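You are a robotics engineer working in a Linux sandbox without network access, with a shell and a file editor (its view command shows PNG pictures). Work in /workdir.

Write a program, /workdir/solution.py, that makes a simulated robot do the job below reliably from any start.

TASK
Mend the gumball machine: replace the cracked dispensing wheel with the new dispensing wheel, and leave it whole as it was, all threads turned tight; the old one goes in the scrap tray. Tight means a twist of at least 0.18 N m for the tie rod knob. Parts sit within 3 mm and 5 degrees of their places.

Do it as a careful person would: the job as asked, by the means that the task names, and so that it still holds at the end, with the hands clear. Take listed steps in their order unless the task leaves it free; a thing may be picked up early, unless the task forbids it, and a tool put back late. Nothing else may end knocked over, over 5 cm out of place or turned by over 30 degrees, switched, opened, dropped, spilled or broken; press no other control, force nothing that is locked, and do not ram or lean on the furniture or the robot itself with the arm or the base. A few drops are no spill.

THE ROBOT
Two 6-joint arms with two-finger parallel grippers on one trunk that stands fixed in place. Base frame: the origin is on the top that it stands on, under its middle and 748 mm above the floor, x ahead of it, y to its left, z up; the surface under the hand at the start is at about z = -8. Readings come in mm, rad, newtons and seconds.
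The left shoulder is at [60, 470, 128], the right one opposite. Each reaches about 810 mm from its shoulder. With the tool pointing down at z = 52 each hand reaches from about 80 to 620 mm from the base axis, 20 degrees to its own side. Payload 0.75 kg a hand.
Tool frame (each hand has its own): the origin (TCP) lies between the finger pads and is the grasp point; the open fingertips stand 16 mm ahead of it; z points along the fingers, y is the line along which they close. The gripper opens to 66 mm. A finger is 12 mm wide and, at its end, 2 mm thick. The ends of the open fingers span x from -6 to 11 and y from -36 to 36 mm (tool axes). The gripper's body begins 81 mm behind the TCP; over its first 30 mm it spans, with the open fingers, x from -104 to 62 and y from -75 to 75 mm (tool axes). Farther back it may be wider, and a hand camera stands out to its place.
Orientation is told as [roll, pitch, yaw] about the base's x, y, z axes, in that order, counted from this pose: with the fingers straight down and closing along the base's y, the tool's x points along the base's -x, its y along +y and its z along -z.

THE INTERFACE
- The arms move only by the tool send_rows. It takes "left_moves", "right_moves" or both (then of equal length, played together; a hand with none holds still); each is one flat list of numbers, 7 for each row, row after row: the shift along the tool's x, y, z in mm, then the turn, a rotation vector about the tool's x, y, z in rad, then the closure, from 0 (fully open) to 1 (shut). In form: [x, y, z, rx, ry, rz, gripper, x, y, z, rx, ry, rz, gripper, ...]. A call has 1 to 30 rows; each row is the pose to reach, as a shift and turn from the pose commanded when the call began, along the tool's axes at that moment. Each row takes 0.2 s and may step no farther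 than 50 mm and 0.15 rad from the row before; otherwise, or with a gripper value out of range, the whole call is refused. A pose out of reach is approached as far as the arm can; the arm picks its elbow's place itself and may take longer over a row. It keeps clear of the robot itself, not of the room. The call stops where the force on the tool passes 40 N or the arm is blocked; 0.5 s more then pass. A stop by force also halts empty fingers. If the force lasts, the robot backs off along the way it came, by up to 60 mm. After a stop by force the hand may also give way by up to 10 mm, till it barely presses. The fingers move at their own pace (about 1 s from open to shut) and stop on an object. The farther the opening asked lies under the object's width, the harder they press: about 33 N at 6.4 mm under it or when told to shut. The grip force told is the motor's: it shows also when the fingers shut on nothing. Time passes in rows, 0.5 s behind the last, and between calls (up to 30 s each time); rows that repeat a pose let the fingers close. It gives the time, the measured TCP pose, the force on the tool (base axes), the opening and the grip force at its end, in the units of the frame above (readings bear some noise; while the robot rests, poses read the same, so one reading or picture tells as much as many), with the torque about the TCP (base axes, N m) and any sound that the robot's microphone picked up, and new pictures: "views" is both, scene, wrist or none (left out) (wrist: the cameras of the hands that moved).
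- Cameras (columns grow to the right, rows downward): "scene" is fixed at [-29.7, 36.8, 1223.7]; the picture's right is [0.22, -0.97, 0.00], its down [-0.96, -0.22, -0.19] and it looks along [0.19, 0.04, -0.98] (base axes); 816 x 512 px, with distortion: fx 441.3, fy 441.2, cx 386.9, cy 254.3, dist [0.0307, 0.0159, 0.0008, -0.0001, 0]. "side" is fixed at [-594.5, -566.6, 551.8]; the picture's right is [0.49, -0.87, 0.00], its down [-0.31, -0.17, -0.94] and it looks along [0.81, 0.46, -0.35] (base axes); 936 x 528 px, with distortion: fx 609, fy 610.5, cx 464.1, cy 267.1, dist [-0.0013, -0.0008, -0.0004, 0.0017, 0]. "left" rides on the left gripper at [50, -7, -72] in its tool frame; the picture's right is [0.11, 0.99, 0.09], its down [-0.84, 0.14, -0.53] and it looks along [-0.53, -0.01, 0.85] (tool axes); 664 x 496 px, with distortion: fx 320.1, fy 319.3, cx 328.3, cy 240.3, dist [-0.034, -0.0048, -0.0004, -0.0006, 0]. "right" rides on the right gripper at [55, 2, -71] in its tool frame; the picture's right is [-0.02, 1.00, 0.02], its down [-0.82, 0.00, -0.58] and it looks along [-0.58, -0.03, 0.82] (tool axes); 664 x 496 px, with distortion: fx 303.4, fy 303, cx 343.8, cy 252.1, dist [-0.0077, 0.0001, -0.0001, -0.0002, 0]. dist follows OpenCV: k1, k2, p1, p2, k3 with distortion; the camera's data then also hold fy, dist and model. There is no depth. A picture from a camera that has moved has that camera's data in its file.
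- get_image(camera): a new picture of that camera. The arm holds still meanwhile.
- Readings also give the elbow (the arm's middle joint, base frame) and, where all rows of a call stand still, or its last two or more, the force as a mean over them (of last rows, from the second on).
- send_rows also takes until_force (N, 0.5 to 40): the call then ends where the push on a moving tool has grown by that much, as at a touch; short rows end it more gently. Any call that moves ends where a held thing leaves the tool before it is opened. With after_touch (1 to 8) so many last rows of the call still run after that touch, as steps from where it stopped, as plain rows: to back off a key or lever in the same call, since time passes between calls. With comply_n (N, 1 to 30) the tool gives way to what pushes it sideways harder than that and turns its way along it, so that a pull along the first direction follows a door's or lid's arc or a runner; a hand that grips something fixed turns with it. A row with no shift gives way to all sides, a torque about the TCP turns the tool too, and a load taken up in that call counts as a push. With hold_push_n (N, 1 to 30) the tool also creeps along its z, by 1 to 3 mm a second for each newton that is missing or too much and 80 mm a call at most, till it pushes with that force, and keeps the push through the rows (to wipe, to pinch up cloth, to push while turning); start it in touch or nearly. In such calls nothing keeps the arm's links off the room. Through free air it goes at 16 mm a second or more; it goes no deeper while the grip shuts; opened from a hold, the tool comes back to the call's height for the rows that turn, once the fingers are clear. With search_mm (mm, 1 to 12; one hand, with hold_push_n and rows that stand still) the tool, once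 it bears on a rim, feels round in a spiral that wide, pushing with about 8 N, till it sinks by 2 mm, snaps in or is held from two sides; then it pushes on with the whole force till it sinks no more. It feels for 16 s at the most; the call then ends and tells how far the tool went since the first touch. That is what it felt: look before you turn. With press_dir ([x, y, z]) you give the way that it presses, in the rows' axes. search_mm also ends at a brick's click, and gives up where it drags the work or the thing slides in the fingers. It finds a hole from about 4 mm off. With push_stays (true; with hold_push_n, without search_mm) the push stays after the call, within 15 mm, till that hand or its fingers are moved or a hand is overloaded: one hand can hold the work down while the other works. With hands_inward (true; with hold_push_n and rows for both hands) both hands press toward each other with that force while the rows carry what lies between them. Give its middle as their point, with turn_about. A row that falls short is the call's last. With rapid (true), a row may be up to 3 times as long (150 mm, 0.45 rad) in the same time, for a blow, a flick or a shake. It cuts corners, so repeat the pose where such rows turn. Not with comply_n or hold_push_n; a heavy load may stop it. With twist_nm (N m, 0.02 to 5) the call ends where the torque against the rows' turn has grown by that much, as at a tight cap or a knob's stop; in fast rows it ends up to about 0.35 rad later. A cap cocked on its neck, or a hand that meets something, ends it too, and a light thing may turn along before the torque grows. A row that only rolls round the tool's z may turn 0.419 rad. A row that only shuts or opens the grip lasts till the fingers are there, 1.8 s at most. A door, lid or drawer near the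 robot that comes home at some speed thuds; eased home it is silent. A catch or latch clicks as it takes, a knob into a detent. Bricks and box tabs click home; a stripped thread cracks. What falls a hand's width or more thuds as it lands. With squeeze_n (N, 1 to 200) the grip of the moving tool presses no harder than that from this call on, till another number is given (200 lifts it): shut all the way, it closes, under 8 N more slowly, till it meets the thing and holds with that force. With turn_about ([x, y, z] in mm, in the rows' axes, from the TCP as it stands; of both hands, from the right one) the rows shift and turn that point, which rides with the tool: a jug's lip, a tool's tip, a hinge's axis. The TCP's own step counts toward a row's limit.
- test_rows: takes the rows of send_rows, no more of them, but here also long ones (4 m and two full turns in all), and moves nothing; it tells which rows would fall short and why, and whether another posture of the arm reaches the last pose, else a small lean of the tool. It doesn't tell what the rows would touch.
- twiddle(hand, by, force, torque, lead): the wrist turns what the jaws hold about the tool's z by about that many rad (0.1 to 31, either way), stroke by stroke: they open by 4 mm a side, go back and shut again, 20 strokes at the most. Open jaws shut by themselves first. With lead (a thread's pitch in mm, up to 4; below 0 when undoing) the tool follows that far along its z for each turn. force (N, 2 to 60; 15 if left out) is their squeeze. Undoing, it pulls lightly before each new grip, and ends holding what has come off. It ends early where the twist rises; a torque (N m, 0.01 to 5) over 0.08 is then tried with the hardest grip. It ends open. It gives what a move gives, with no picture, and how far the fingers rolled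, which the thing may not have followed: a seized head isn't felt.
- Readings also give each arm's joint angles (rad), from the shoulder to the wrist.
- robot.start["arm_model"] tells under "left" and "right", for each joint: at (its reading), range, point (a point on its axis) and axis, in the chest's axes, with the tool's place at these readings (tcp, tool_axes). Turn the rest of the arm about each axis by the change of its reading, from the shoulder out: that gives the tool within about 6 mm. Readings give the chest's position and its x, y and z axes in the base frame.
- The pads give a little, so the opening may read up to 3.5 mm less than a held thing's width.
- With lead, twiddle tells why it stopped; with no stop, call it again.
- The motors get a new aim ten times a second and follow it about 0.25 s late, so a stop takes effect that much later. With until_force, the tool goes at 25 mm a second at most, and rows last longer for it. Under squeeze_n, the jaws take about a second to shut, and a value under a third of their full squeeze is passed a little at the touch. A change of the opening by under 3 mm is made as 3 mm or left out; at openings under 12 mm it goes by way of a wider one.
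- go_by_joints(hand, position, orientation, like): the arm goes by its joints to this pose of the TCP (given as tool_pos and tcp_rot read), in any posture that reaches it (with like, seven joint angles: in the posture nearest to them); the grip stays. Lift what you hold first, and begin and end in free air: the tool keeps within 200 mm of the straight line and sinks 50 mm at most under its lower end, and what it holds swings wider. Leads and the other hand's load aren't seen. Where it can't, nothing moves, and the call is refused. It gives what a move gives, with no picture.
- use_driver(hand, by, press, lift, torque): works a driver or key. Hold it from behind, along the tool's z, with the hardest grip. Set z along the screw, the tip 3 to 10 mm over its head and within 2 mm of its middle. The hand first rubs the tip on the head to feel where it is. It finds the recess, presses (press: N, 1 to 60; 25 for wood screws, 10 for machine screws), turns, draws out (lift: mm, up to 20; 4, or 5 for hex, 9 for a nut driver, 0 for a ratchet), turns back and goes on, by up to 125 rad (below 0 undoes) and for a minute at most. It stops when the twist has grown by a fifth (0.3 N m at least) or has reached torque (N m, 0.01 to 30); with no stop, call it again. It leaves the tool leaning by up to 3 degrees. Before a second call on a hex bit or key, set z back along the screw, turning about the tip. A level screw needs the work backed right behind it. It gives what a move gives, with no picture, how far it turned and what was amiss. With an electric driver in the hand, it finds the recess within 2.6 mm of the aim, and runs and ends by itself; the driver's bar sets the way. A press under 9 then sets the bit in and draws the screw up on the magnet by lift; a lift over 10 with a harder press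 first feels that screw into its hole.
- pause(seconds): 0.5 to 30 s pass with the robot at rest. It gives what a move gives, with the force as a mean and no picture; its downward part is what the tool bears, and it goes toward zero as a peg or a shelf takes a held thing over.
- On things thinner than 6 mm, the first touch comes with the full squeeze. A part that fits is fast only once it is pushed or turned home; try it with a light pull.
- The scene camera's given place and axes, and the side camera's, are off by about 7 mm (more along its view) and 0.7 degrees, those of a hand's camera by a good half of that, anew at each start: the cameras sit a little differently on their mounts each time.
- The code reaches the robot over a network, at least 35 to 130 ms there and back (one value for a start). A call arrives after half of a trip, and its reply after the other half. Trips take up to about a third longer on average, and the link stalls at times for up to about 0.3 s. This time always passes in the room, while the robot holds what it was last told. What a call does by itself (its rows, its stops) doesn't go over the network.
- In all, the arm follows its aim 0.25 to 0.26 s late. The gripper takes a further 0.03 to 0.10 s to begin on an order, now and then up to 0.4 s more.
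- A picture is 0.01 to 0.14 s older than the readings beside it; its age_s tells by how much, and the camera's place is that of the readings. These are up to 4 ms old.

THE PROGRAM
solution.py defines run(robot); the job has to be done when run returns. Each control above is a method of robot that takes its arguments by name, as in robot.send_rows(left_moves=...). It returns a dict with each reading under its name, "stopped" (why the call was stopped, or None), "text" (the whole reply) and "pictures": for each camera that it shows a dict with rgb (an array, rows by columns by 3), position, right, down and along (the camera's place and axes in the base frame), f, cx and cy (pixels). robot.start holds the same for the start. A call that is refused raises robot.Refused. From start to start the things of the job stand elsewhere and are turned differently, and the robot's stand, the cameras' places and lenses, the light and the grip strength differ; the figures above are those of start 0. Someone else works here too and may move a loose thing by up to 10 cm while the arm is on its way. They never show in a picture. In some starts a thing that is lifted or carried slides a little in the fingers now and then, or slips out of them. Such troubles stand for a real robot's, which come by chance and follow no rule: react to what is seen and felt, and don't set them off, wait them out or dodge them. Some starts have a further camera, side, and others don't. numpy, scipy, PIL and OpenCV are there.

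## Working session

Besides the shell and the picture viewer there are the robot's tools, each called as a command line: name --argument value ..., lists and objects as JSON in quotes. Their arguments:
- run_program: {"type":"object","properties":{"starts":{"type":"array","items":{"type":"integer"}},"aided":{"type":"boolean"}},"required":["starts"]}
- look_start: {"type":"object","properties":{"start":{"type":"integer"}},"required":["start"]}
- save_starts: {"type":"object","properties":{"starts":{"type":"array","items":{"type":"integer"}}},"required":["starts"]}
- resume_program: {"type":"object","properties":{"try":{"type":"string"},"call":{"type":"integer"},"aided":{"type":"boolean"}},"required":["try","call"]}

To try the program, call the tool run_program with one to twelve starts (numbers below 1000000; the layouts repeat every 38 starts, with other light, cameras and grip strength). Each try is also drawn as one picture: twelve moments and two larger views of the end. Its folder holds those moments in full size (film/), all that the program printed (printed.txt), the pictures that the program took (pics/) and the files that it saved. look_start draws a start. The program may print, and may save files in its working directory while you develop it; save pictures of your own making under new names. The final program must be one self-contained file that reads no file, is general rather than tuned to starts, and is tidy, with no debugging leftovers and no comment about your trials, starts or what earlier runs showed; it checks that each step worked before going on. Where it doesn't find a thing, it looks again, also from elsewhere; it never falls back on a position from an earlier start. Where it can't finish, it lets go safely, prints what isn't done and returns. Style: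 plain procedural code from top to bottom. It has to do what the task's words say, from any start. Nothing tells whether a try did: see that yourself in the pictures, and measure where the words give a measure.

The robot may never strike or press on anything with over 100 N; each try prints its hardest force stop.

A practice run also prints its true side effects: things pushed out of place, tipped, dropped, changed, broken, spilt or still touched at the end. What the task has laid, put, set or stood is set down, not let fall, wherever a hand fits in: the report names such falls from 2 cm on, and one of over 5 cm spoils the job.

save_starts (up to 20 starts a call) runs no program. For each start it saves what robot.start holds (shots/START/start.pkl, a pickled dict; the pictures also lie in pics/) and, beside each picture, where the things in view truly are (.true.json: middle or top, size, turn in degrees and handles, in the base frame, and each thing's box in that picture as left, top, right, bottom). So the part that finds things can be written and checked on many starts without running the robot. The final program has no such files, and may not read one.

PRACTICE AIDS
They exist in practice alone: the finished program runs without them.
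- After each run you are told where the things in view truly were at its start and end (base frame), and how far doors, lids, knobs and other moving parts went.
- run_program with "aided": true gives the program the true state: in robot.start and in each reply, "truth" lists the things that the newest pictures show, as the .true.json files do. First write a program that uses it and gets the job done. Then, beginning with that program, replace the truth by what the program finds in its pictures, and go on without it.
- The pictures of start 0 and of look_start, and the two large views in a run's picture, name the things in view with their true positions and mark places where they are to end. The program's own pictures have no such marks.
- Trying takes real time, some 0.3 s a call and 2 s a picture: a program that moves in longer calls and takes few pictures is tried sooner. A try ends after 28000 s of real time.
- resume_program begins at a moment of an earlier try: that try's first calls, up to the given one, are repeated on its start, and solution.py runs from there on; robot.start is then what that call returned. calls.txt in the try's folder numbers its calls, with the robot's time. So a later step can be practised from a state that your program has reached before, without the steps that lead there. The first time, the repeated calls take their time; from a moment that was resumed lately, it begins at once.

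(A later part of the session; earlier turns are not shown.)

```bash
cd /workdir && wc -l dev/*.py && cat build.sh && cat dev/a_geo.py dev/b_shapes.py
```

```text
   145 dev/a_geo.py
    80 dev/b_shapes.py
   227 dev/c_see.py
   245 dev/d_move.py
    24 dev/e1.py
    26 dev/e10.py
    22 dev/e11.py
    11 dev/e12.py
     9 dev/e13.py
    21 dev/e2.py
    19 dev/e3.py
    13 dev/e4.py
    13 dev/e5.py
    16 dev/e6.py
    10 dev/e7.py
    27 dev/e8.py
    22 dev/e9.py
   211 dev/e_find.py
   515 dev/f_job.py
    23 dev/kin.py
    39 dev/lib0.py
    78 dev/lib1.py
    32 dev/lib2.py
     6 dev/model0.py
    38 dev/x1.py
    31 dev/x2.py
    56 dev/xr.py
   114 dev/z_debug.py
  2073 total
#!/bin/bash
cd /workdir; cat dev/a_geo.py dev/b_shapes.py dev/c_see.py dev/d_move.py dev/e_find.py dev/f_job.py > solution.py
[ -n "$1" ] && cat dev/z_debug.py >> solution.py
[ -n "$2" ] && cat dev/$2.py >> solution.py
python3 -m py_compile solution.py && wc -l solution.py
import contextlib
import itertools

import cv2
import numpy as np
from scipy.spatial.transform import Rotation

HANDS = ("left", "right")
UP = np.array([0.0, 0.0, 1.0])
DOWNWARD = np.diag([-1.0, 1.0, -1.0])

# The robot, its newest readings, what the hands hold and which parts are stacked on the machine.
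STATE = {}
# What is believed at present. Per hand: six joint offsets, then its camera's shift and turn.
# Per thing: its foot point (the rod's top), tilts about x and y, yaw, scale, and stretch along its x and z.
KNOWN = {}


class Stuck(Exception):
    """The job cannot go on."""


class Slipped(Exception):
    """The held part has left the fingers."""


# ---------------------------------------------------------------- geometry

def turn(vector):
    return cv2.Rodrigues(np.array(vector, float))[0]


def turn_vector(matrix):
    return Rotation.from_matrix(matrix).as_rotvec()


def frame(place, axes=np.eye(3)):
    pose = np.eye(4)
    pose[:3, :3], pose[:3, 3] = axes, place
    return pose


def shifted(pose, shift):
    return frame(pose[:3, 3] + shift, pose[:3, :3])


def level(heading):
    return np.array([np.cos(heading), np.sin(heading), 0.0])


def apply(pose, points):
    return np.asarray(points) @ pose[:3, :3].T + pose[:3, 3]


def unpack(six):
    return frame(six[:3], turn([six[3], six[4], 0]) @ turn(six[5] * UP))


def pack(pose):
    axis = np.cross(UP, pose[:3, 2])
    tilt = axis * np.arctan2(np.linalg.norm(axis), pose[2, 2]) / max(np.linalg.norm(axis), 1e-9)
    rest = turn(-tilt) @ pose[:3, :3]
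    return np.r_[pose[:3, 3], tilt[:2], np.arctan2(rest[1, 0], rest[0, 0])]


def wrap(angle, period=2 * np.pi):
    return (angle + period / 2) % period - period / 2


def forward(hand, joints, jacobian=False):
    """The tool's pose at six joint angles."""
    arm = STATE["arm"][hand]
    axes, shift, lines = np.eye(3), np.zeros(3), []
    for angle, point, axis in zip(joints - arm["at"], arm["point"], arm["axis"]):
        lines.append((axes @ axis, axes @ point + shift))
        step = turn(axis * angle)
        shift = shift + axes @ (point - step @ point)
        axes = axes @ step
    pose = frame(shift, axes) @ arm["tool"]
    if not jacobian:
        return pose
    axis, point = np.array(lines).transpose(1, 0, 2)
    return pose, np.c_[np.cross(axis, pose[:3, 3] - point), 300 * axis].T


def inverse(hand, pose, joints):
    """Joint angles near the given ones for a tool pose, and by how much they miss it."""
    joints = np.array(joints, float)
    for _ in range(60):
        now, jacobian = forward(hand, joints, True)
        miss = np.r_[pose[:3, 3] - now[:3, 3], 300 * turn_vector(pose[:3, :3] @ now[:3, :3].T)]
        if np.abs(miss).max() < 0.01:
            break
        step = np.linalg.solve(jacobian.T @ jacobian + 4 * np.eye(6), jacobian.T @ miss)
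        joints += step * min(1, 0.3 / np.abs(step).max())
    return joints, np.abs(miss).max()


def read_pose(hand):
    reading = STATE["reading"]
    axes = Rotation.from_euler("xyz", reading[hand + "_tcp_rot"]).as_matrix() @ DOWNWARD
    return frame(reading[hand + "_tool_pos"], axes)


def note(reading):
    """Keep a reply's readings, with joint angles refined from the finer pose readings."""
    STATE["reading"], STATE["joints"] = reading, {}
    for hand in HANDS:
        joints = np.delete(reading[hand + "_joint angles"], 2) * STATE["arm"][hand]["sense"]
        STATE["joints"][hand] = inverse(hand, read_pose(hand), joints)[0]
    return reading


def tool(hand, moment=STATE):
    """Where the tool truly is, by the present calibration."""
    return forward(hand, moment["joints"][hand] + KNOWN[hand][:6])


def pose_of(name, moment=STATE):
    """Where a thing is, now or at the moment of a view; a held part rides with its hand."""
    pose = unpack(KNOWN[name])
    if name in moment["held"]:
        hand, undo_grasp = moment["held"][name]
        pose = tool(hand, moment) @ undo_grasp @ pose
    return pose


def load_arms(start):
    """Read the arms' models, counting the joints of the mirrored arm the same way round as the other's."""
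    chest = frame(start["chest position"])
    STATE["arm"] = {}
    for hand in HANDS:
        model = start["arm_model"][hand]
        arm = {key: np.delete(model[key], 2, axis=0) for key in ("at", "range", "point", "axis")}
        arm["point"] = apply(chest, arm["point"])
        arm["sense"] = np.where([1, 0, 0, 1, 0, 1], np.sign(arm["axis"][0, 2]), 1)
        arm["at"] *= arm["sense"]
        arm["axis"] *= (arm["sense"] / np.linalg.norm(arm["axis"], axis=1))[:, None]
        axes = Rotation.from_matrix(np.transpose(model["tool_axes"])).as_matrix()
        arm["tool"] = chest @ frame(model["tcp"], axes)
        STATE["arm"][hand] = arm
        KNOWN[hand] = np.zeros(12)
    note(start)




# ---------------------------------------------------------------- the things' shapes

def ring(radius, height, centre=(0, 0), sides=48):
    angles = np.arange(sides) * 2 * np.pi / sides
    return np.c_[centre[0] + radius * np.cos(angles), centre[1] + radius * np.sin(angles), np.full(sides, height)]


def lathe(*profile):
    """Stacked circles, each given as (radius, height)."""
    return np.concatenate([ring(*step) for step in profile])


def slab(*profile):
    """Stacked rounded rectangles, each given as (half length, half width, corner radius, height)."""
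    quarter = ring(1, 0, sides=16)[:5]
    return np.concatenate([(quarter * corner + [long - corner, wide - corner, height]) * [sx, sy, 1]
                           for long, wide, corner, height in profile for sx in (1, -1) for sy in (1, -1)])


def band(radius, low, high):
    lower, upper = ring(radius, low), ring(radius, high)
    return [(np.array([lower[i], lower[i - 1], upper[i], upper[i - 1]]), 1) for i in range(len(lower))]


def finger_shape(gap, margin=0.0):
    """The fingers in the tool frame: their sharp front parts, then rough rear parts."""
    front = np.array([[9.18, 0, 15.74], [9.18, 1.61, 15.74], [-0.63, 0, 15.79], [-23.84, 6.29, -50],
                      [17.3, 19.51, -25], [17.3, 0, -25]]) + [0, gap / 2 - 0.56, 0]
    rear = front[[4, 3, 3, 4, 3]] + [[0.3, 0, 1], [0, -0.3, 1], [-5, -2, -35], [14, 70, -10], [0, 90, -25]]
    if margin:
        front = np.concatenate([front + margin * np.array(way) for way in ([1, 1, 1], [1, -1, 1], [-1, -1, 1])])
    return [(piece * [1, side, 1], mark) for piece, mark in ((front, 1), (rear, -1)) for side in (1, -1)]


# A shape lists convex pieces from back to front, in mm at scale 1, each with a mark. Edges show where
# the marks differ; the ground has the mark 0, and a piece with -1 only hides what is behind it.
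BODY = [(slab((72.5, 72.5, 33, 0), (73.2, 73.2, 33, 12.7), (61.8, 61.8, 18.6, 17)), 1),
        (slab((61.8, 61.8, 18.6, 17), (59.9, 59.9, 26.7, 92)), 1),
        (lathe((60.3, 92), (60.3, 106.7), (57.4, 112.2)), 1)]
BULB = lathe((50, 0), (51.5, 22), (63, 43), (65, 61), (61, 81), (50, 96), (36, 103))
COVERED_BODY = BODY + [(lathe((58.5, 112), (58.5, 120)), -1), (BULB + 109 * UP, -1)]
LID = [(lathe((34.7, 0), (34.7, 8)), 1), (lathe((35.35, 8), (35.35, 11.6), (34.1, 13)), 1),
       (lathe((19.1, 13), (19.1, 26), (17.4, 27.8)), 1)]
ROD_LENGTH = 154
SHAFT = [(lathe((1, -ROD_LENGTH), (3.1, 4 - ROD_LENGTH), (3.1, -20)), 1)]
KNOB = [(lathe((10, -21), (10, -16.5)), -1), (lathe((15.5, -16.5), (15.5, -0.6), (15.1, 0)), 2), (ring(15.1, 0), 3)]
WHEEL = [(lathe((41.4, 0), (41.4, 11.5)), 0), (ring(41.4, 11.5), 2),
         *[(ring(11.2, 11.5, centre[1::-1], 24), 1) for centre in ring(27.4, 0, sides=3)],
         (lathe((15.5, 11.5), (15.5, 30)), -1), (ring(13, 30), 2), (ring(8.26, 29.9), 1)]
SHAPES = {
    "whole machine": COVERED_BODY + [(lathe((38, 208), (39.5, 218), (39.5, 236), (23, 250)), 0),
                                     (lathe((31.5, 210.5), (31.5, 216)), 1), (lathe((32.6, 216), (32.6, 220)), -1),
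                                     *[(points + 219.7 * UP, 1) for points, _ in LID],
                                     (lathe((16.5, 247), (16.5, 270)), -1)],
    "machine": COVERED_BODY,
    "open machine": BODY + [(ring(57.1, 114.2), 0), (ring(51, 113.7), 1),
                            (lathe((45, 100), (45, 112), (20, 132)), -1)],
    "old wheel": WHEEL,
    "new wheel": WHEEL,
    "globe": [(BULB, 0)] + band(31.35, 101.7, 107.35),
    "lid": LID,
    "seated lid": [(lathe((32.5, -11), (32.5, 0)), -1)] + LID,
    "rod": SHAFT + KNOB,
    "shaft": SHAFT + [(lathe((17, -22), (17, 0)), -1)],
    "seated rod": KNOB,
    "stand": [(slab((26.9, 26.9, 0.5, 0), (26.9, 26.9, 0.5, 53.3)), 1), (slab((26.9, 26.9, 0.5, 53.3)), 2),
              (slab((3.9, 3.9, 0.1, 53.3)), 0)],
    "tray": [(slab((72, 58, 8, 0), (74, 60, 8, 35)), 1)],
}


def shape_of(name, view):
    name = view.get("detail", name)
    if name == "fingers":
        return finger_shape(view["gap"])
    if name == "machine" and "globe" not in view["stack"]:
        return SHAPES["open machine"]
    return SHAPES["seated " + name if name in ("lid", "rod") and name in view["stack"] else name]
```

```bash
cd /workdir && cat dev/c_see.py dev/d_move.py
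```

```text
# ---------------------------------------------------------------- fitting shapes to pictures

def redness(rgb):
    red, green = rgb[..., :1], rgb[..., 1:2]
    return np.clip((red - green) / (red + green + 15) / 0.35, 0, 1)


def warmth(rgb):
    red, blue = rgb[..., :1], rgb[..., 2:]
    return (red - blue) / (red + blue + 15) / 0.25


def darkness(rgb):
    return -rgb.sum(-1, keepdims=True) / 800


def contrast(rgb):
    """A tone of three channels, whose edges count whichever way they go."""
    return np.log(rgb + 10)


def tone_of(name):
    if name.endswith("machine") or name in ("lid", "globe"):
        return redness
    return {"fingers": darkness, "tray": warmth}.get(name, contrast)


def make_view(hand, picture):
    """A hand camera's undistorted picture with the state that belongs to it."""
    lens = np.array([[picture["f"], 0, picture["cx"]],
                     [0, picture.get("fy", picture["f"]), picture["cy"]], [0, 0, 1]])
    rgb = np.ascontiguousarray(picture["rgb"], np.float32)
    maps = cv2.initUndistortRectifyMap(lens, np.array(picture.get("dist", np.zeros(5)), float), None, lens,
                                       rgb.shape[1::-1], cv2.CV_32FC1)
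    axes = Rotation.from_matrix(np.transpose([picture["right"], picture["down"], picture["along"]])).as_matrix()
    STATE["mount"].setdefault(hand, np.linalg.inv(read_pose(hand)) @ frame(picture["position"], axes))
    return {"hand": hand, "lens": lens, "rgb": cv2.remap(rgb, *maps, cv2.INTER_LINEAR, None, cv2.BORDER_REPLICATE),
            "gap": STATE["reading"][hand + "_finger_gap"], "joints": STATE["joints"],
            "held": dict(STATE["held"]), "stack": list(STATE["stack"]), "slopes": {}}


def shoot(hand):
    return make_view(hand, STATE["robot"].get_image(camera=hand)["pictures"][hand])


def camera_pose(view):
    fix, mount = KNOWN[view["hand"]], STATE["mount"][view["hand"]]
    return tool(view["hand"], view) @ frame(mount[:3, 3] + fix[6:9], turn(fix[9:]) @ mount[:3, :3])


def scaled_pose(name, moment=STATE):
    scale, long, tall = KNOWN[name][6:]
    return pose_of(name, moment) @ np.diag([scale * long, scale, scale * tall, 1])


def to_camera(view, name):
    """From the coordinates of a thing's shape to the camera's."""
    pose = tool(view["hand"], view) if name == "fingers" else scaled_pose(name, view)
    return np.linalg.inv(camera_pose(view)) @ pose


def project(view, points):
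    flat = points[..., :2] / np.maximum(points[..., 2:], 3.0)
    return flat * view["lens"].diagonal()[:2] + view["lens"][:2, 2]


def sample(image, pixels, how=cv2.INTER_LINEAR, border=cv2.BORDER_REPLICATE):
    return cv2.remap(image, pixels.astype(np.float32), None, how, borderMode=border)


def outline(view, name, spacing):
    """The points of a thing's visible edges, and the picture directions in which the mark falls there."""
    height, width = view["rgb"].shape[:2]
    pieces, pose = shape_of(name, view), to_camera(view, name)
    layers = [(apply(pose, points), mark) for points, mark in pieces]
    above = view["stack"][view["stack"].index(name):] if name in view["stack"] else []
    for cover in {*above, *view["held"], "fingers"} - {name}:
        shape, pose = finger_shape(view["gap"], 1.5) if cover == "fingers" else SHAPES[cover], to_camera(view, cover)
        layers += [(apply(pose, points), -1) for points, _ in shape]
    owner, hulls = np.zeros((height, width), np.uint8), []
    for index, (points, _) in enumerate(layers):
        pixels = np.clip(project(view, points), -4000, 4000)
        hull = cv2.convexHull(pixels.astype(np.float32), returnPoints=False)[:, 0]
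        cv2.fillConvexPoly(owner, np.round(pixels[hull] * 8).astype(np.int32), index + 1, shift=3)
        hulls.append((pixels, hull))
    marks = np.array([0] + [mark for _, mark in layers])
    spots, normals = [], []
    for index, ((points, mark), (pixels, hull)) in enumerate(zip(pieces, hulls)):
        after = np.roll(hull, -1)
        side = pixels[after] - pixels[hull]
        length = np.linalg.norm(side, axis=1) + 1e-6
        along = np.arange(0, 0.999 * length.sum(), spacing)
        k = np.searchsorted(np.cumsum(length), along)
        share = (1 - (np.cumsum(length)[k] - along) / length[k])[:, None]
        at = pixels[hull[k]] + share * side[k]
        out = side[k, ::-1] * [1, -1] / length[k, None]
        inside, outside, beyond = sample(owner, at + np.multiply.outer([-1.2, 1.8, 3.5], out), cv2.INTER_NEAREST)
        keep = (inside == index + 1) & (marks[outside] == marks[beyond]) & (marks[outside] != mark)
        keep &= (np.minimum(marks[outside], mark) >= 0) & (at > 8).all(1) & (at < [width - 9, height - 9]).all(1)
        depth = np.maximum(layers[index][0][:, 2:], 3.0)
        share = share * depth[hull[k]] / (share * depth[hull[k]] + (1 - share) * depth[after[k]])
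        spots.append((points[hull[k]] * (1 - share) + points[after[k]] * share)[keep])
        normals.append((out * np.sign(mark - marks[outside])[:, None])[keep])
    return np.concatenate(spots), np.concatenate(normals)


def best_shift(view, tone, pixels, normals, span):
    """The shift in the picture that lays an outline best on the edges."""
    step = max(1.0, span / 14)
    if (tone, span) not in view["slopes"]:
        smooth = np.atleast_3d(cv2.GaussianBlur(tone(view["rgb"]), (0, 0), step))
        slopes = np.stack(np.gradient(smooth, axis=(1, 0)), -1) * np.float32(step)
        steepest = (slopes ** 2).sum(3).argmax(2)
        slope = np.take_along_axis(slopes, steepest[..., None, None], 2)[:, :, 0]
        view["slopes"] = {(tone, span): slope / (np.linalg.norm(slope, axis=2, keepdims=True) + 0.05)}
    steps = np.arange(-span, span + 0.1, step)
    shifts = np.stack(np.meshgrid(steps, steps), -1).reshape(-1, 2)
    falls = -(sample(view["slopes"][tone, span], pixels + shifts[:, None]) * normals).sum(2)
    score = (np.abs(falls) if tone is contrast else falls).mean(1)
    return shifts[np.argmax(score * (1 - 0.1 * (shifts ** 2).sum(1) / span ** 2))]


def find_edges(view, tone, pixels, normals, reach):
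    """Along each normal, where the tone falls most steeply, and whether that is a real edge."""
    steps = np.arange(-reach - 3, reach + 3.1, 0.5)
    line = pixels[:, None] + steps[:, None] * normals[:, None]
    across = (normals[:, ::-1] * [1, -1])[:, None]
    rgb = np.mean([sample(view["rgb"], line + k * across) for k in (-1.3, 0, 1.3)], axis=0)
    tones = tone(rgb)
    fall = (tones[:, :-6] - tones[:, 6:])[:, 3:-3]
    fall = np.linalg.norm(fall, axis=2) if tone is contrast else fall[..., 0]
    best = np.argmax(fall * (1 - 0.4 * (steps[6:-6] / reach) ** 2), axis=1)
    rows, near = np.arange(len(best))[:, None], best[:, None] + np.arange(2, 11)
    change = rgb[rows, near - 1] - rgb[rows, near + 1]
    weight = np.maximum((change * change.sum(1, keepdims=True)).sum(2), 0) ** 2 + 1e-9
    offset = (weight * steps[near]).sum(1) / weight.sum(1)
    return pixels + offset[:, None] * normals, fall[rows[:, 0], best] > 0.1


def match(view, name, reach, span=0):
    """A sight: points of a thing's outline, paired with the edges that the picture shows near them."""
    spots, normals = outline(view, name, 2.0 if name == "rod" else 4.0)
    pairs = np.zeros((0, 7))
    if len(spots):
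        pixels = project(view, apply(to_camera(view, name), spots))
        if span:
            pixels += best_shift(view, tone_of(name), pixels, normals, span)
        edges, good = find_edges(view, tone_of(name), pixels, normals, reach)
        pairs = np.c_[spots, normals, edges][good]
    return {"view": view, "name": name, "pairs": pairs, "count": len(spots)}


def misfit(sight):
    view, pairs = sight["view"], sight["pairs"]
    pixels = project(view, apply(to_camera(view, sight["name"]), pairs[:, :3]))
    return ((pixels - pairs[:, 5:]) * pairs[:, 3:5]).sum(1)


def agreement(sight):
    """The share of the expected outline that lies on edges."""
    return np.sum(np.abs(misfit(sight)) < 1.4) / max(sight["count"], 30)


def adjust(sights, priors, tolerance):
    """Robust least squares on the beliefs named in priors, each given as (mean, spread)."""
    free = [(key, i) for key, (_, spread) in priors.items() for i in np.flatnonzero(spread)]
    mean, spread = (np.array([priors[key][k][i] for key, i in free], float) for k in (0, 1))
    for _ in range(3):
        normal = np.eye(len(free))
        pull = (np.array([KNOWN[key][i] for key, i in free]) - mean) / spread
        for sight in sights:
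            view, name, error = sight["view"], sight["name"], misfit(sight)
            slopes = np.zeros((len(error), len(free) + 3))
            for column, (key, i) in enumerate(free):
                if key in (name, view["hand"]):
                    KNOWN[key][i] += 1e-3 * spread[column]
                    slopes[:, column] = (misfit(sight) - error) * 1e3
                    KNOWN[key][i] -= 1e-3 * spread[column]
            if name != "fingers":
                # The joints' play shifts each picture's camera a little on its own.
                points, normals = apply(to_camera(view, name), sight["pairs"][:, :3]), sight["pairs"][:, 3:5]
                for k, nudge in enumerate(0.5 * np.eye(3)):
                    slopes[:, k - 3] = ((project(view, points + nudge) - project(view, points)) * normals).sum(1)
            weight = 1 / (1 + (error / tolerance) ** 2) ** 2 / np.clip(tolerance, 1.5, 3) ** 2
            full, side = slopes.T @ (slopes * weight[:, None]), slopes.T @ (error * weight)
            play = full[:-3, -3:] @ np.linalg.inv(full[-3:, -3:] + np.eye(3))
            normal += full[:-3, :-3] - play @ full[-3:, :-3]
            pull += side[:-3] - play @ side[-3:]
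        for (key, i), step in zip(free, np.linalg.solve(normal, -pull) * spread):
            KNOWN[key][i] += step


def fit(targets, priors, span=0, reaches=(10, 6, 3, 3)):
    """Fit beliefs to (view, thing) targets from coarse to fine; returns the last sights."""
    for reach in reaches:
        sights = [match(view, name, reach, span) for view, name in targets]
        if span:
            adjust(sights, priors, 2 * span)
        adjust(sights, priors, reach / 2.5)
        span = 0
    return sights


def locate(name, views, spread, span=14, least=0.5, reaches=(8, 5, 3, 3)):
    """Refine a thing's pose near where it is believed. Returns the best sight, or None if it is not there."""
    before = KNOWN[name].copy()
    sight = max(fit([(view, name) for view in views], {name: (before, spread)}, span, reaches), key=agreement)
    sight["agreement"], sight["pose"] = agreement(sight), KNOWN[name].copy()
    if sight["agreement"] >= least:
        return sight
    KNOWN[name] = before
    return None


def try_guesses(name, view, guesses, spread, least):
    """Fit a thing from several guessed poses and keep the best fit. Returns its sight or None."""
    before, sights = KNOWN[name], []
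    for guess in guesses:
        KNOWN[name] = guess
        sight = locate(name, [view], spread, 20, least, (12, 8, 5, 3, 3))
        if sight and np.abs(sight["pose"][6:] / before[6:] - 1).max() < 0.25:
            sights.append(sight)
    best = max(sights, key=lambda sight: sight["agreement"] - 0.02 * abs(sight["pose"][5] - before[5]), default=None)
    KNOWN[name] = best["pose"].copy() if best else before
    return best


# ---------------------------------------------------------------- moving the arms

# Points on the gripper's body, its two cameras and the wrist, then the fingertips, in the tool frame.
GRIPPER = np.array([[x, side * y, z] for side in np.linspace(-1, 1, 5) for x, y, z in (
    (-104, 25, -81), (-65, 25, -81), (-25, 75, -81), (0, 75, -81), (30, 75, -81), (0, 55, -45), (68, 20, -58),
    (40, 40, -130), (40, 40, -180), (30, 40, -230))] + [[10, 35, 16], [10, -35, 16]], float)
# Upright cylinders (x, y, radius, top) round the robot's own mast and the arms' bases.
FIXTURES = [(0, 0, 56, 75), (0, 0, 40, 135), (-20, 0, 36, 230), (-55, 0, 36, 330), (-90, 0, 36, 430),
            (60, 470, 100, 170), (60, -470, 100, 170)]
# Upright cylinders (radius, top) round each thing at scale 1.
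BULK = {"machine": [(90, 100), (62, 132)], "globe": [(64, 90), (48, 104), (32, 121)], "lid": [(36, 28)],
        "rod": [(24, 0)], "old wheel": [(42, 32)], "new wheel": [(42, 32)], "stand": [(38, 54)], "tray": [(85, 36)]}


def other(hand):
    return HANDS[1 - HANDS.index(hand)]


def held_by(hand):
    return [name for name, (holder, _) in STATE["held"].items() if holder == hand]


def shoulder(hand):
    return STATE["arm"][hand]["point"][1]


def polar(hand, place):
    """Bearing and level distance of a place from the shoulder."""
    x, y = place[:2] - shoulder(hand)[:2]
    return np.arctan2(y, x), np.hypot(x, y)


def nearer_hand(name):
    return min(HANDS, key=lambda hand: polar(hand, KNOWN[name])[1])


def hand_axes(heading, lean, spin=0.0):
    """The tool pointing down, then leaning toward a heading; its camera looks that way from behind."""
    return turn(heading * UP) @ turn([0, -lean, 0]) @ DOWNWARD @ turn(spin * UP)


def rolled_over(pose):
    """Whether a leaning hand is rolled half round, with its camera on top."""
    return pose[2, 0] > 0.5


def spin_of(hand, pose):
    return -np.sign(shoulder(hand)[1]) * np.pi * rolled_over(pose)


def heading_of(pose):
    x, y = pose[:2, 2] if rolled_over(pose) else -pose[:2, 0]
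    return np.arctan2(y, x)


def clearance(points):
    """How far the points stay from the robot's fixtures and from all known things that are not held."""
    posts = np.array(FIXTURES + [(*KNOWN[name][:2], radius * KNOWN[name][6], KNOWN[name][2] + top * KNOWN[name][6])
                                 for name in BULK if name in KNOWN and name not in STATE["held"]
                                 for radius, top in BULK[name]])
    aside = np.linalg.norm(points[:, None, :2] - posts[:, :2], axis=2) - posts[:, 2]
    return np.maximum(aside, points[:, 2:] - posts[:, 3]).min()


def ease(hand, pose):
    """Roughly by how many mm a pose keeps off the arm's limits and off obstacles, less a toll for twisting."""
    bearing = polar(hand, pose[:3, 3])[0]
    twist = wrap(heading_of(pose) - bearing)
    wrist = pose[:3, 3] - 200 * pose[:3, 2] - shoulder(hand)
    room = min(30, 595 - np.linalg.norm(wrist), (np.hypot(*wrist[:2]) - 30) / 2,
               clearance(apply(pose, GRIPPER[GRIPPER[:, 2] < 0])))
    if abs(twist) > 1.9 or room < -30:
        return -100.0
    joints, miss = inverse(hand, pose, [bearing, 0, 1.6, 0, 1.2, spin_of(hand, pose) - twist])
    limits = STATE["arm"][hand]["range"]
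    angle = min((joints - limits[:, 0]).min(), (limits[:, 1] - joints).min(), joints[4] - 0.05, 1.8 - abs(joints[3]))
    return min(room, 120 * (angle - 0.05)) - 8 * abs(twist) - 10 * miss


def send(hand, rows, **options):
    """Send rows of shifts and turns with the present grip; notices when a held part is gone."""
    moves = [float(value) for row in rows for value in (*row, STATE["grip"][hand])]
    reply = note(STATE["robot"].send_rows(**{hand + "_moves": moves}, **options))
    for name, (holder, _) in list(STATE["held"].items()):
        if reply[holder + "_finger_gap"] < STATE["width"] - 6:
            let_go_of(name)
            raise Slipped(name)
    return reply


def let_go_of(name):
    KNOWN[name][:6] = pack(pose_of(name))
    del STATE["held"][name]


def set_gap(hand, gap):
    STATE["grip"][hand] = max(0.0, 1 - gap / 66)
    return send(hand, np.zeros((1, 6)))[hand + "_finger_gap"]


def roll(hand, angle, advance=0.0, step=0.4, **options):
    count = int(abs(angle) / step) + 1
    return send(hand, np.outer(np.arange(1, count + 1) / count, [0, 0, advance, 0, 0, angle]), **options)


def plan(hand, poses, step):
    """The joint angles on straight lines from pose to pose, or None if the arm cannot follow them."""
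    path, start, joints = [], tool(hand), STATE["joints"][hand] + KNOWN[hand][:6]
    least, most = STATE["arm"][hand]["range"].T
    least, most = np.minimum(least + 0.03, STATE["joints"][hand]), np.maximum(most - 0.03, STATE["joints"][hand])
    for pose in poses:
        shift, swing = pose[:3, 3] - start[:3, 3], turn_vector(pose[:3, :3] @ start[:3, :3].T)
        count = int(max(np.linalg.norm(shift) / step, np.linalg.norm(swing) / 0.1)) + 1
        for share in np.arange(1, count + 1) / count:
            between = frame(start[:3, 3] + share * shift, turn(share * swing) @ start[:3, :3])
            joints, miss = inverse(hand, between, joints)
            path.append(joints - KNOWN[hand][:6])
            if miss > 5 or (path[-1] < least).any() or (path[-1] > most).any():
                return None
        start = pose
    return path


def as_row(change):
    return [*change[:3, 3], *turn_vector(change[:3, :3])]


def move(hand, *poses, step=36.0):
    """Go from pose to pose and tell whether nothing stopped it. Each joint is led by its friction's dead band."""
    path = plan(hand, poses, step)
    if not path:
        raise Stuck("a place is out of the %s arm's reach" % hand)
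    dead_band = np.array([4.5, np.clip(polar(hand, poses[-1][:3, 3])[1] / 55, 3, 9), 8.5, 2.3, 2.5, 5]) / 1000
    for first in range(0, len(path), 30):
        at, lead, rows = STATE["joints"][hand], STATE["lead"][hand], []
        undo = np.linalg.inv(forward(hand, at + lead))
        for joints in path[first:first + 30]:
            moving = np.abs(joints - at) > 0.0012
            lead, at = np.where(moving, np.sign(joints - at) * dead_band, lead), np.where(moving, joints, at)
            rows.append(as_row(undo @ forward(hand, at + lead)))
        STATE["lead"][hand] = np.zeros(6)
        if send(hand, rows)["stopped"] or np.linalg.norm((read_pose(hand) - forward(hand, at))[:3, 3]) > 15:
            return False
        STATE["lead"][hand] = np.clip(at + lead - STATE["joints"][hand], -dead_band, dead_band)
    return True


def relax(hand, rise=0.0):
    """Take back the joints' lead and a downward push, so that the arm strains no way."""
    at, lead = STATE["joints"][hand], STATE["lead"][hand]
    if rise or lead.any():
        STATE["lead"][hand] = np.zeros(6)
        send(hand, [as_row(np.linalg.inv(forward(hand, at + lead)) @ shifted(forward(hand, at), rise * UP))])


def settle(hand, pose, within=0.8, step=8.0, point=np.zeros(3)):
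    """Repeat a move till a point that rides with the tool has truly arrived; if the hand bears, stay above."""
    owed = 0.0
    for tries in range(6):
        miss = apply(tool(hand), point) - apply(pose, point)
        if np.hypot(*miss[:2]) < within and abs(miss[2]) < 2.2:
            return
        owed = owed + miss[2] if tries and miss[2] > 0 else 0.0
        if owed > 4 and STATE["reading"][hand + "_ft_force"][2] > 8:
            relax(hand, owed)
            pose, owed = shifted(pose, (miss[2] + 1.5) * UP), 0.0
        move(hand, pose, step=step)


def arc(hand, start, goal, height, inward, ramp):
    """Poses on a swing round the shoulder: up to a height over a ramp's length, and drawn inward halfway."""
    (bearing, radius), (last_bearing, last_radius) = polar(hand, start[:3, 3]), polar(hand, goal[:3, 3])
    swing = last_bearing - bearing + wrap(heading_of(goal) - last_bearing) - wrap(heading_of(start) - bearing)
    spin = spin_of(hand, goal) - spin_of(hand, start)
    nod = turn_vector((turn(swing * UP) @ start[:3, :3]).T @ goal[:3, :3] @ turn(-spin * UP))
    length = np.linalg.norm(goal[:2, 3] - start[:2, 3]) + 30 * (abs(swing) + abs(spin))
    poses = []
    for share in np.linspace(0, 1, int(length / 30) + 2):
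        out = radius + share * (last_radius - radius) - inward * np.sin(share * np.pi)
        place = shoulder(hand) + out * level(bearing + share * (last_bearing - bearing))
        place[2] = start[2, 3] + share * (goal[2, 3] - start[2, 3])
        place[2] += max(height - place[2], 0) * (min(min(share, 1 - share) * length / ramp, 1) if ramp else 1)
        axes = turn(share * swing * UP) @ start[:3, :3] @ turn(share * nod) @ turn(share * spin * UP)
        poses.append(frame(place, axes))
    return poses


def travel(hand, goal):
    """Go up as far as needed, across, and down to a pose, with the hand and its load clear of everything."""
    start = tool(hand)
    points = np.concatenate([GRIPPER] + [apply(np.linalg.inv(start) @ scaled_pose(name), SHAPES[name][0][0][::4])
                                         for name in held_by(hand)])
    low, high = sorted([start[2, 3], goal[2, 3]])
    routes = []
    for height in [*np.arange(low, high, 40), high, *np.arange(high + 20, max(high + 30, 300), 20)]:
        for inward, ramp in ((0, 0), (60, 0), (0, 100)):
            poses = arc(hand, start, goal, height, inward, ramp)
            room = clearance(np.concatenate([apply(pose, points) for pose in poses]))
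            stretch = max(np.linalg.norm(apply(pose, -200 * UP) - shoulder(hand)) for pose in poses)
            routes.append((min(room, 25, 2 * (600 - stretch)) - 0.03 * (height + inward + ramp), room, poses))
    for _, room, poses in sorted(routes, key=lambda route: -route[0]):
        if room > 0 and plan(hand, poses + [goal], 36):
            if move(hand, *poses, goal):
                return
            break
    raise Stuck("the %s arm finds no free way" % hand)


def overlook(hand, bearing, radius=175.0):
    """Look over the table from high above, tilting back for the nearest part; an empty hand opens to see more."""
    place = shoulder(hand) * [1, 1, 0] + max(radius, 175) * level(bearing) + 330 * UP
    pose = frame(place, hand_axes(bearing, 0.12 - max(175 - radius, 0) / 330))
    if np.linalg.norm(apply(tool(hand), 200 * UP) - apply(pose, 200 * UP)) > 15:
        STATE["grip"][hand] = float(bool(held_by(hand)))
        travel(hand, pose)


def rest(hand):
    overlook(hand, polar(hand, KNOWN.get("machine", tool(hand)[:3, 3]))[0])


def lower(hand, goal, mouths):
    """Step down to a pose, slowly at the heights where a part may catch, till something bears it.

    Returns how far above the pose that was. Inside an opening the hand lets itself be guided sideways."""
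    small = 1.2 + polar(hand, goal[:3, 3])[1] / 150
    height, free, owed = tool(hand)[2, 3] - goal[2, 3], [], 0.0
    while height > -15 and owed < 6 * small:
        room = min(height - mouth - 5 for mouth in (*mouths, 0) if height > mouth - 8 or mouth == 0)
        step = small if owed > small else np.clip(room, small, 30)
        went = move(hand, shifted(goal, (height - step) * UP), step=4.0)
        off, force = (tool(hand) - goal)[:3, 3], STATE["reading"][hand + "_ft_force"][2]
        short, height = step - (height - off[2]), off[2]
        stalled, load = short > step / 2, force - min(free[-3:], default=2)
        owed = owed * stalled + max(short, 0)
        if not went or load > 12 or (stalled and load > (4 if height < 2.5 else 9)):
            break
        if not stalled:
            free.append(max(force, 0))
        if height < max(mouths, default=0) - 5:
            goal = shifted(goal, off * [0.4, 0.4, 0])
    relax(hand, min(owed, 30) * went)
    return height
```

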